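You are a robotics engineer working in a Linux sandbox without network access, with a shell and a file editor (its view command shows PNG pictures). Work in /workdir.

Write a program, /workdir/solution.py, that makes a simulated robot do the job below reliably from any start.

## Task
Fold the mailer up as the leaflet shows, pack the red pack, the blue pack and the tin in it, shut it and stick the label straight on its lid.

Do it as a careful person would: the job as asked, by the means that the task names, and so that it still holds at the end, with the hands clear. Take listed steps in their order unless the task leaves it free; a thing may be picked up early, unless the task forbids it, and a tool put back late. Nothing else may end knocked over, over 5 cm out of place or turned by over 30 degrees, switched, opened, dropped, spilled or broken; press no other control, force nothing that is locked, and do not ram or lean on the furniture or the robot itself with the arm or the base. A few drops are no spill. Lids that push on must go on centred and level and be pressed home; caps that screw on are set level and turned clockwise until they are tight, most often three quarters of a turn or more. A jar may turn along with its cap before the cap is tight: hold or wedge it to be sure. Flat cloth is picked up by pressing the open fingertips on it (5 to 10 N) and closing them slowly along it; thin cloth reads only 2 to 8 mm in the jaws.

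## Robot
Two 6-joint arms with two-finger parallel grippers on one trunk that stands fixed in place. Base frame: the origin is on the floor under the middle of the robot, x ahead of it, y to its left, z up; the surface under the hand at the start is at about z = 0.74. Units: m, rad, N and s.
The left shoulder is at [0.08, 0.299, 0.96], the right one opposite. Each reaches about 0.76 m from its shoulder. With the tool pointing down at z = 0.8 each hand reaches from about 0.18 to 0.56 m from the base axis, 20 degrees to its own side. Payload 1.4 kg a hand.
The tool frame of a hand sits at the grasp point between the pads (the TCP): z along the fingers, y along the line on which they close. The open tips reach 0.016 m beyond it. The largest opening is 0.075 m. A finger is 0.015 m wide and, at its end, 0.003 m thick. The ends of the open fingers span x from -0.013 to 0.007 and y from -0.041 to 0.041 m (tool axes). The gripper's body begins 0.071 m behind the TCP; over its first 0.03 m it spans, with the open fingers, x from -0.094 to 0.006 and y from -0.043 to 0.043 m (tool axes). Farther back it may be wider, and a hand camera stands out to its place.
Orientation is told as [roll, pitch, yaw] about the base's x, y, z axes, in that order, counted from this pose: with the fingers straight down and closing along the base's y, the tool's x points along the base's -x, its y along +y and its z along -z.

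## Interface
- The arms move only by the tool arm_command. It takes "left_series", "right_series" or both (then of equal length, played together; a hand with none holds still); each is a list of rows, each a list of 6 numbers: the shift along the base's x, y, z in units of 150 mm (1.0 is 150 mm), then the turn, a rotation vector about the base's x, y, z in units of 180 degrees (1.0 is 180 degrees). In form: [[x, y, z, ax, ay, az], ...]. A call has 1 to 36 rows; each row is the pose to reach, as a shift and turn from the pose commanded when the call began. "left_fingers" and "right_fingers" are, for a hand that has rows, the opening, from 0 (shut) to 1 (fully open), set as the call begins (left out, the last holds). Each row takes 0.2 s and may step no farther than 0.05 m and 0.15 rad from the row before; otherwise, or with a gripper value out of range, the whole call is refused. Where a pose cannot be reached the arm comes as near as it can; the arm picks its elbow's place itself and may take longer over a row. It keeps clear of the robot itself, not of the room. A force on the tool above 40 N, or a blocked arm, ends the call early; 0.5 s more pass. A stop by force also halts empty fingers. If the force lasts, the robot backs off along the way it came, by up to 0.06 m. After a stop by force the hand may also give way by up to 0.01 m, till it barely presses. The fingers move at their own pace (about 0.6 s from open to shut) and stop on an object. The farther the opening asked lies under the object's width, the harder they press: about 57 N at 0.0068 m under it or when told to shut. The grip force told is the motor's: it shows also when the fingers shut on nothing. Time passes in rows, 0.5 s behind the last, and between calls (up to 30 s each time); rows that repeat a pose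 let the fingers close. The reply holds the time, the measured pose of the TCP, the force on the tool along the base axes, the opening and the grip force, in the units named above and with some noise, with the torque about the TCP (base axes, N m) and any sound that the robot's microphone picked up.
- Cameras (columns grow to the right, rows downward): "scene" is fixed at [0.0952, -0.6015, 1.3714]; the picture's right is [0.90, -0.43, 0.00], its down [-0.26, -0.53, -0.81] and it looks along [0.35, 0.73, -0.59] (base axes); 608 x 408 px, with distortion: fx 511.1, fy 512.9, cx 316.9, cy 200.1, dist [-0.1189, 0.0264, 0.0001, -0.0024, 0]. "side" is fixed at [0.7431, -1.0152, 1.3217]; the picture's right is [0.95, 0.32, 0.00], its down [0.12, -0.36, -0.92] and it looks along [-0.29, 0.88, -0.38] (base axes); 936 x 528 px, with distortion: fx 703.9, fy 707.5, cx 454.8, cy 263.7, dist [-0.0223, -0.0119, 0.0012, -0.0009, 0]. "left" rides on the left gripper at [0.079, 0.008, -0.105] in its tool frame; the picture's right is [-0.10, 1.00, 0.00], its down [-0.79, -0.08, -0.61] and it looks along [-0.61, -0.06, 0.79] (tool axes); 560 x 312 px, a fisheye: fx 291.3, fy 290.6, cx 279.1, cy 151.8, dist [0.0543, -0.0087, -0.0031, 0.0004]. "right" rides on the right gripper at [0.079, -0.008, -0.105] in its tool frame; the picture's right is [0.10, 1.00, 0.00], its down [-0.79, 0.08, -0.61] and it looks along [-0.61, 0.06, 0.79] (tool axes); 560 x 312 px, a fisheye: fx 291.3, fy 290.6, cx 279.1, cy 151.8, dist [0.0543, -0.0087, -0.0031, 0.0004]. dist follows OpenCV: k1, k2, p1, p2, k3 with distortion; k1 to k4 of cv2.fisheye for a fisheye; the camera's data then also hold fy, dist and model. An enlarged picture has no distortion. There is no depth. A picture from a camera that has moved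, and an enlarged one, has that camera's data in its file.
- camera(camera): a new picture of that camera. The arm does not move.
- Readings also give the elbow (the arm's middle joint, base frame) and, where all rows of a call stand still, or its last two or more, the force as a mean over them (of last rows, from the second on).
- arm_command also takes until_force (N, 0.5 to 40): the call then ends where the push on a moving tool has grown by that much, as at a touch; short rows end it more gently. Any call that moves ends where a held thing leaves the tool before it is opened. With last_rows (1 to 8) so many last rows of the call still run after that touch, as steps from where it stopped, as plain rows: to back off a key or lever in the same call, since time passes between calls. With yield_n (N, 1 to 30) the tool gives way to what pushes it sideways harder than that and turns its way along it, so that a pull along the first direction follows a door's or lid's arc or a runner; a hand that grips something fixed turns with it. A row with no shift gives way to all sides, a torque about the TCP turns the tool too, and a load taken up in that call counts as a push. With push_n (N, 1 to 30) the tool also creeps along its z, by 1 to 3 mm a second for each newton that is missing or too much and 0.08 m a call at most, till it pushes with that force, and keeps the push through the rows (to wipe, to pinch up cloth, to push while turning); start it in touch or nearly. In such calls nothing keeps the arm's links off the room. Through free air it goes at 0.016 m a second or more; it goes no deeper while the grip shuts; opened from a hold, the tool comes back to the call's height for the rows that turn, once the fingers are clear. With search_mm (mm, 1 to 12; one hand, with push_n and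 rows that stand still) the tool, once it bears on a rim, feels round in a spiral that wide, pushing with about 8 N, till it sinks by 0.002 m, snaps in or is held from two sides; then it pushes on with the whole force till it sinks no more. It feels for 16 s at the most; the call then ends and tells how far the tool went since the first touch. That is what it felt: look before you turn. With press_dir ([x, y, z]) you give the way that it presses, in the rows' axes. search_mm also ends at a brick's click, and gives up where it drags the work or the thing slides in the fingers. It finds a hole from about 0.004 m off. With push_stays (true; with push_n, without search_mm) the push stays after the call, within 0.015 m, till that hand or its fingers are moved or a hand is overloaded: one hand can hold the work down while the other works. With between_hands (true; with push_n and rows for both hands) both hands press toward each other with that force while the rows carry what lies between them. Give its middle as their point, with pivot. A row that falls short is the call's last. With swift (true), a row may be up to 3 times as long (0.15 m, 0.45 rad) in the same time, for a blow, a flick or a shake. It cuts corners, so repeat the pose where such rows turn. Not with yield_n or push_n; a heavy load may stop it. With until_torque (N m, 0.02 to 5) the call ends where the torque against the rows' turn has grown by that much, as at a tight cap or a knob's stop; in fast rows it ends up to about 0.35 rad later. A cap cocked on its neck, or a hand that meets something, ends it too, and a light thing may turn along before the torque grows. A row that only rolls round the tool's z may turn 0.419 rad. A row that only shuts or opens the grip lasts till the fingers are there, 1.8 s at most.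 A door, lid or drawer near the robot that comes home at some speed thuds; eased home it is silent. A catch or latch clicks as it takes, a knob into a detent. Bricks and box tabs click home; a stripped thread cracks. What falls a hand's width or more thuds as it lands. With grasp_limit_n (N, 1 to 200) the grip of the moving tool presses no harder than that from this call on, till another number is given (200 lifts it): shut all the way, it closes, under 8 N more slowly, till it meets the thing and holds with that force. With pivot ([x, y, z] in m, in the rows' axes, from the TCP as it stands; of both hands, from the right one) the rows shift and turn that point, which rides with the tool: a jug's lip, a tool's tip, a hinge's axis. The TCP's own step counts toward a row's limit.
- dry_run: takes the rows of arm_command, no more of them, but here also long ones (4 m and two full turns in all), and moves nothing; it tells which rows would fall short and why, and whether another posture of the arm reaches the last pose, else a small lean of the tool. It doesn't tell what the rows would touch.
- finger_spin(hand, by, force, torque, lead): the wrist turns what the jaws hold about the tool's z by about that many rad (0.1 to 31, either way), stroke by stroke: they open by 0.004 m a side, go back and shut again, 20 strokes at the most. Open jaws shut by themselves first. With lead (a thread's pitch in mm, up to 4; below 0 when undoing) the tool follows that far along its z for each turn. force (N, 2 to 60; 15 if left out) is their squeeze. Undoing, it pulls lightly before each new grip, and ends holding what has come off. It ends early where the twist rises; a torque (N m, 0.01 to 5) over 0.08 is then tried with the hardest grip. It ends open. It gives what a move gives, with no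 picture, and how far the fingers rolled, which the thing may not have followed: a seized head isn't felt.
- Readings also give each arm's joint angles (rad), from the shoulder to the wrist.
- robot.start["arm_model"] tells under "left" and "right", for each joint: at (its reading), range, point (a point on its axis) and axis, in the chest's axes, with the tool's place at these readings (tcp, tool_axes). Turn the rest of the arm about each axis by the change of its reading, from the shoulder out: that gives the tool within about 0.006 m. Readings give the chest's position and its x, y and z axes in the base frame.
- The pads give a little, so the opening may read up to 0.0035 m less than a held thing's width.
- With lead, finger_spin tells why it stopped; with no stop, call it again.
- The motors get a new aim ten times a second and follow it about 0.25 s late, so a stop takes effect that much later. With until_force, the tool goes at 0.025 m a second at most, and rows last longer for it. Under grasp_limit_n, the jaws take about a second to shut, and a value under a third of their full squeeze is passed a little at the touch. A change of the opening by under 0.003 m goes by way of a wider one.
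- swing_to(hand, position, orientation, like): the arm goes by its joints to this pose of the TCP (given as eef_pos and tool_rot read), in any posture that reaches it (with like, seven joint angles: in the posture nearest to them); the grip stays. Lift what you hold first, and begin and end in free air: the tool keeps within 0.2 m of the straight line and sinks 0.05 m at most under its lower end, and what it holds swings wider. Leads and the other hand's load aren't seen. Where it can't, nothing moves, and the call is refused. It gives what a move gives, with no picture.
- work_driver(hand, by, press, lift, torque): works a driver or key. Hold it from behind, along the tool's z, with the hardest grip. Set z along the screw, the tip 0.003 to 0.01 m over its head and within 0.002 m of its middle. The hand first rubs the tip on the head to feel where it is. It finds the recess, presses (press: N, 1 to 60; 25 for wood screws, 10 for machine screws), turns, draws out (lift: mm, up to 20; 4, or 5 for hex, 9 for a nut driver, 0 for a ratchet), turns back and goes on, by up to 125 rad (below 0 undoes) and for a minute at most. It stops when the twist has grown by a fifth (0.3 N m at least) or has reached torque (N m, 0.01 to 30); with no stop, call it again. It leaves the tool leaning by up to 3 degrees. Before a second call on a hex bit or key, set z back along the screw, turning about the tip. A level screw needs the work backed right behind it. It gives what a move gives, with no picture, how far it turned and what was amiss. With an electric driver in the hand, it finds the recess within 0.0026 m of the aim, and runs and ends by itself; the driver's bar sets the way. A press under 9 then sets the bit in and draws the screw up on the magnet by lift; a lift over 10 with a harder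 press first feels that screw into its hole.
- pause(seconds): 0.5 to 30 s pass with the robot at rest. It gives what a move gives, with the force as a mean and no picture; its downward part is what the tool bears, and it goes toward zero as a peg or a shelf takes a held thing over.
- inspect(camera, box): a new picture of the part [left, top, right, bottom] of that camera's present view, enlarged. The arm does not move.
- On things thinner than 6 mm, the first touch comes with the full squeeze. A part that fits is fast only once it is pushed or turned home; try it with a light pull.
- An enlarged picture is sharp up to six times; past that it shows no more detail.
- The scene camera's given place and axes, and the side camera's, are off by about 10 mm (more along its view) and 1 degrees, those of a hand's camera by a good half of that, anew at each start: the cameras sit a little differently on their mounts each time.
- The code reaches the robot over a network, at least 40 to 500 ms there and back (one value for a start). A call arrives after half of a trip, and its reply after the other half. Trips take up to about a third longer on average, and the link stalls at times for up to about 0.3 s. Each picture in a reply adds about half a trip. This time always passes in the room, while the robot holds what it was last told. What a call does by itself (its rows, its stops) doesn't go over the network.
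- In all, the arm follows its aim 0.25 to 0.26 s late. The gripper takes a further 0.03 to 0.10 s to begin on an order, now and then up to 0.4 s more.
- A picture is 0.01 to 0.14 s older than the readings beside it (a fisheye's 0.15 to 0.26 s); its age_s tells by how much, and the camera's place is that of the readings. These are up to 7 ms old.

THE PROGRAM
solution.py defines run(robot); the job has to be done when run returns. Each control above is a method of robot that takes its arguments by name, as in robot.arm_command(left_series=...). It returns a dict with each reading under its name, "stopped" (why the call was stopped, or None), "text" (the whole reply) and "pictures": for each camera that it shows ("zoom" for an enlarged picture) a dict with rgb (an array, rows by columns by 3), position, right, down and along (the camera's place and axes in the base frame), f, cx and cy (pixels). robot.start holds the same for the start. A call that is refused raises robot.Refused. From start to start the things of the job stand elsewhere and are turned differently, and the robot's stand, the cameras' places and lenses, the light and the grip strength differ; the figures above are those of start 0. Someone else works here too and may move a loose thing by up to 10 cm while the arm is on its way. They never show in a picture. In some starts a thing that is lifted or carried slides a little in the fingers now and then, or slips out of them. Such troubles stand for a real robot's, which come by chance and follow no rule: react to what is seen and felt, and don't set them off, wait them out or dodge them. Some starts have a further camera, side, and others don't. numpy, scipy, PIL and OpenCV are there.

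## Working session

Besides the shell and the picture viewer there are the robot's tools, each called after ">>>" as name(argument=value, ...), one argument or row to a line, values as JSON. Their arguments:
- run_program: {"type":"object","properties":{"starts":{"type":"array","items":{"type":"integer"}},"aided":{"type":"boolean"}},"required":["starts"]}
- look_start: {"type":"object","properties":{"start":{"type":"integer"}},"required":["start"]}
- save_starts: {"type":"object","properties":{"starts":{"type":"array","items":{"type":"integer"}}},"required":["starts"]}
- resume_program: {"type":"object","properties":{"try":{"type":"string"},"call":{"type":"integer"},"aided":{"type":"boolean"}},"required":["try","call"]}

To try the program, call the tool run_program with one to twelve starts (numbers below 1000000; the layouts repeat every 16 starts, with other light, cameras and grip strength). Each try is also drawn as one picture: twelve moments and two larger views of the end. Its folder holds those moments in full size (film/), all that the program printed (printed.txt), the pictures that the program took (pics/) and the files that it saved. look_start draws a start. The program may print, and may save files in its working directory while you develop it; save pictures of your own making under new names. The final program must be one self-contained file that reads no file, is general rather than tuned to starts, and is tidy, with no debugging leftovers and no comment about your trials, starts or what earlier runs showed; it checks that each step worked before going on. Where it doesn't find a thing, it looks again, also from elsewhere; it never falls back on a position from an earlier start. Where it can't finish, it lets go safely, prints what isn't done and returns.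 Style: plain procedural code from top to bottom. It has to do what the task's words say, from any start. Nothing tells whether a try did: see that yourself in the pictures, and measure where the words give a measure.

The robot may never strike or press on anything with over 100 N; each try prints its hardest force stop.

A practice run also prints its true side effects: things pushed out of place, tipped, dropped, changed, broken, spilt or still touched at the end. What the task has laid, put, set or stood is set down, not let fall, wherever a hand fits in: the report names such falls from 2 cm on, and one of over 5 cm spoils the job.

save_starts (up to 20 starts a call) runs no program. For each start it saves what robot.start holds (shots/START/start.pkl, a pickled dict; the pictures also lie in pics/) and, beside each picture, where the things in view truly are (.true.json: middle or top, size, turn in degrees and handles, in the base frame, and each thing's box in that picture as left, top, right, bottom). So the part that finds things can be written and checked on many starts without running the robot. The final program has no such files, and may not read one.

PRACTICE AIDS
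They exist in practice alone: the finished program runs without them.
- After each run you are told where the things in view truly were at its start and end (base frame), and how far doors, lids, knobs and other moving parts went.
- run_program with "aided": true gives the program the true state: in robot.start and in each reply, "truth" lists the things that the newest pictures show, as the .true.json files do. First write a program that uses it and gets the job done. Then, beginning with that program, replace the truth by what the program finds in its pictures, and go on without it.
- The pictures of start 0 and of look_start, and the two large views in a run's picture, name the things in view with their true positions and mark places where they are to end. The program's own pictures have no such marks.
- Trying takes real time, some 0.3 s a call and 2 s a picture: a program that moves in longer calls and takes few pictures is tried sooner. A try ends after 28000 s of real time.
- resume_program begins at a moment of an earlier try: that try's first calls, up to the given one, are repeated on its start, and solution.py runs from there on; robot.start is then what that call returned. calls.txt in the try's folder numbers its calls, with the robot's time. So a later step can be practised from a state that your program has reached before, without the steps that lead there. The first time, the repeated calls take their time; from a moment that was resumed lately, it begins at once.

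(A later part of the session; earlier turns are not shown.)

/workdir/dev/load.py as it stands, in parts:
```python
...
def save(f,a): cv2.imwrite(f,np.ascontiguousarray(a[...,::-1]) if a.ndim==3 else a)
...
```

```bash
cd /workdir && cmp solution.py tmp/sol_095.py && echo same && wc -l solution.py && ls -d runs/095* && ls runs/095_start115 runs/095_start115/film && ls runs/095_start115/pics | tail -60 && cat runs/095_start115/printed.txt | tail -40
```

```text
same
2328 solution.py
runs/095_start112
runs/095_start113
runs/095_start114
runs/095_start115
runs/095_start116
runs/095_start117
runs/095_start118
runs/095_start119
runs/095_start120
runs/095_start121
runs/095_start122
runs/095_start123
runs/095_start115:
calls.txt
film
film.png
pics
printed.txt
solution.py

runs/095_start115/film:
00_0s.png
01_49s.png
02_94s.png
03_156s.png
04_241s.png
05_338s.png
06_455s.png
07_538s.png
08_607s.png
09_693s.png
10_794s.png
11_881s.png
360_left.json
360_left.png
367_right.json
367_right.png
368_scene.json
368_scene.png
380_left.json
380_left.png
381_right.json
381_right.png
382_scene.json
382_scene.png
391_left.json
391_left.png
392_right.json
392_right.png
393_scene.json
393_scene.png
401_left.json
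401_left.png
402_scene.json
402_scene.png
409_left.json
409_left.png
410_scene.json
410_scene.png
416_left.json
416_left.png
417_right.json
417_right.png
418_scene.json
418_scene.png
427_right.json
427_right.png
428_scene.json
428_scene.png
435_right.json
435_right.png
436_scene.json
436_scene.png
446_left.json
446_left.png
447_scene.json
447_scene.png
477_left.json
477_left.png
478_right.json
478_right.png
479_scene.json
479_scene.png
483_right.json
483_right.png
493_scene.json
493_scene.png
507_left.json
507_left.png
508_right.json
508_right.png
509_scene.json
509_scene.png
Trouble: the blue pack slipped out of the fingers
The mailer is folded, packed, shut and labelled.
```

View /workdir/runs/095_start115/film.png

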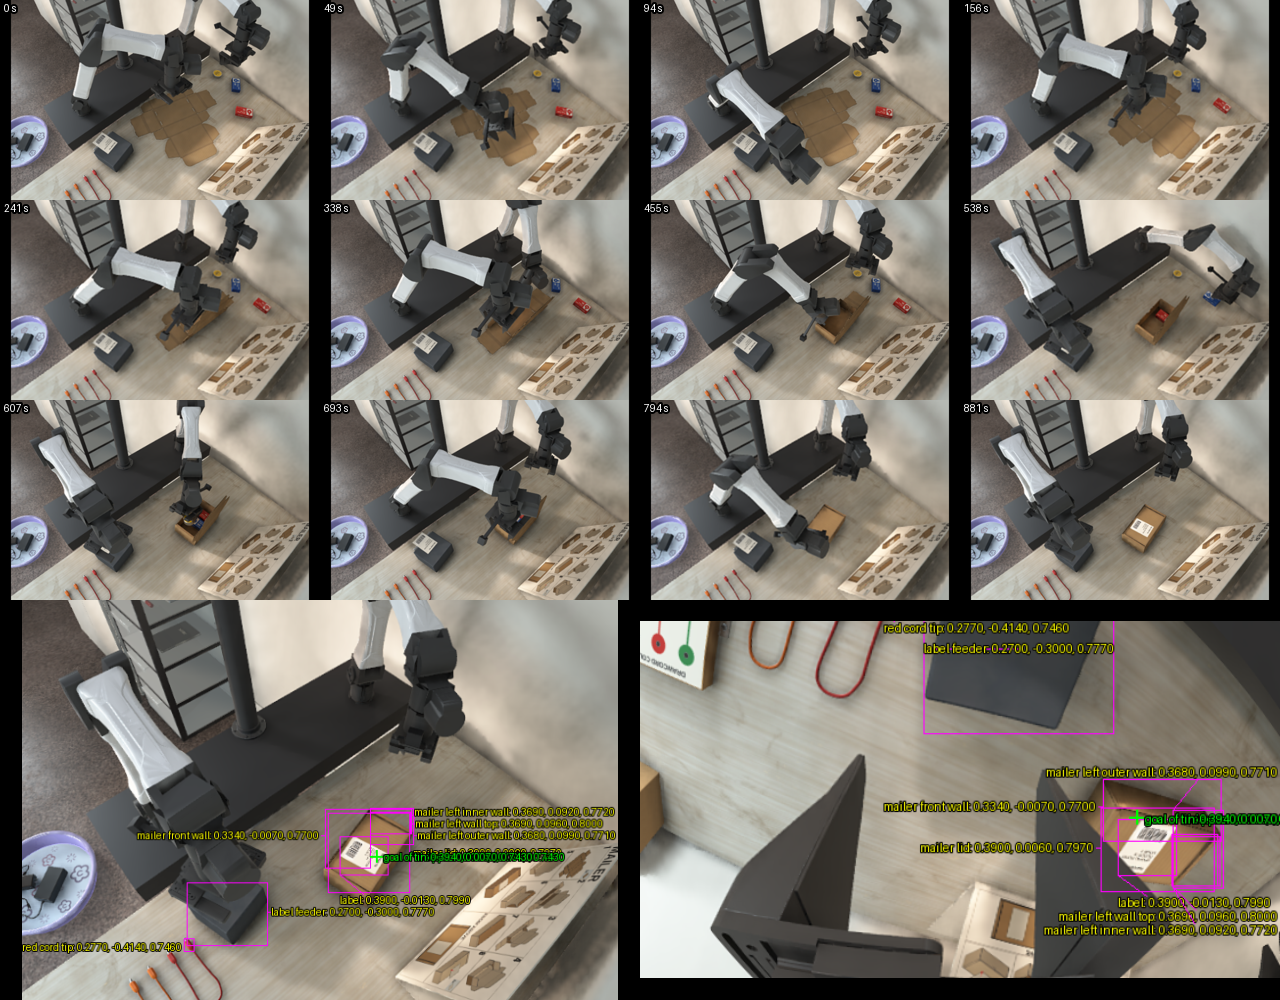

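```bash
cd /workdir && grep -n -E "camera|inspect" runs/095_start115/calls.txt | cut -c1-140 | sed -n 1,200p | awk 'NR>20' | head -90
```

```text
59:59 96.5 s camera
60:60 96.8 s camera
63:63 102.1 s camera
64:64 102.3 s camera
67:67 105.7 s camera
69:69 107.5 s camera
72:72 110.9 s camera
73:73 111.1 s camera
76:76 122.5 s camera
95:95 158.1 s camera
96:96 158.3 s camera
97:97 158.6 s camera
134:134 243.0 s camera
135:135 243.2 s camera
136:136 243.4 s camera
173:173 323.1 s camera
174:174 323.3 s camera
175:175 323.5 s camera
183:183 337.6 s camera
184:184 337.8 s camera
195:195 373.8 s camera
196:196 374.0 s camera
216:216 411.9 s camera
217:217 412.1 s camera
218:218 412.4 s camera
225:225 425.5 s camera
226:226 425.7 s camera
235:235 455.0 s camera
236:236 455.3 s camera
256:256 490.6 s camera
257:257 490.9 s camera
258:258 491.1 s camera
262:262 499.6 s camera
268:268 509.7 s camera
269:269 509.9 s camera
282:282 526.8 s camera
298:298 555.1 s camera
299:299 555.3 s camera
300:300 555.5 s camera
304:304 564.2 s camera
309:309 575.4 s camera
310:310 575.6 s camera
323:323 593.7 s camera
329:329 606.5 s camera
330:330 606.8 s camera
342:342 624.1 s camera
343:343 624.4 s camera
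344:344 624.6 s camera
353:353 646.4 s camera
354:354 646.6 s camera
355:355 646.9 s camera
363:363 658.6 s camera
364:364 658.9 s camera
371:371 682.9 s camera
372:372 683.1 s camera
378:378 692.1 s camera
379:379 692.3 s camera
380:380 692.6 s camera
389:389 708.3 s camera
390:390 708.5 s camera
397:397 732.9 s camera
398:398 733.1 s camera
408:408 754.0 s camera
409:409 754.2 s camera
438:438 800.1 s camera
439:439 800.3 s camera
440:440 800.6 s camera
444:444 808.8 s camera
454:454 830.9 s camera
468:468 857.6 s camera
469:469 857.9 s camera
470:470 858.1 s camera
```

```bash
cd /workdir && ls runs/095_start115/pics | grep png | awk -F_ '$1>=360 && $1<=395' && python3 -c "
from PIL import Image
import glob
fs=[f for f in sorted(glob.glob('runs/095_start115/pics/*.png')) if 367<=int(f.split('/')[-1][:3])<=391]
ims=[Image.open(f).convert('RGB') for f in fs]
W=Image.new('RGB',(608*3,408*2))
for i,im in enumerate(ims[:6]): W.paste(im,((i%3)*608,(i//3)*408))
W.save('tmp/chk115.png'); print(fs)
"
```

```text
360_left.png
367_right.png
368_scene.png
380_left.png
381_right.png
382_scene.png
391_left.png
392_right.png
393_scene.png
['runs/095_start115/pics/367_right.png', 'runs/095_start115/pics/368_scene.png', 'runs/095_start115/pics/380_left.png', 'runs/095_start115/pics/381_right.png', 'runs/095_start115/pics/382_scene.png', 'runs/095_start115/pics/391_left.png']
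```

View /workdir/tmp/chk115.png

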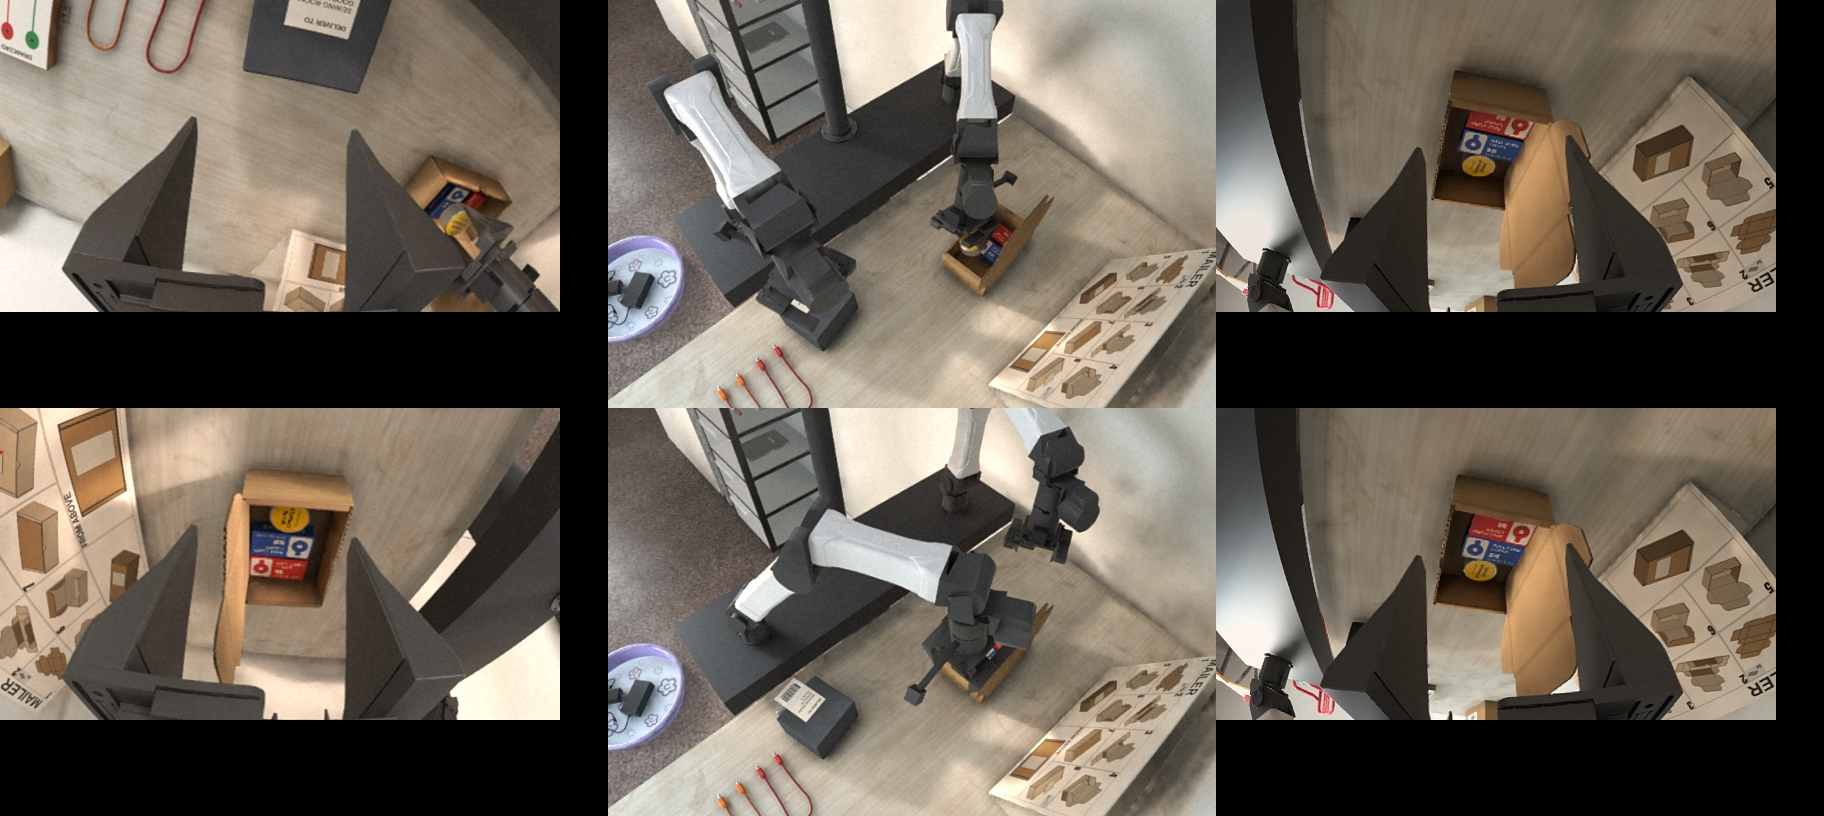

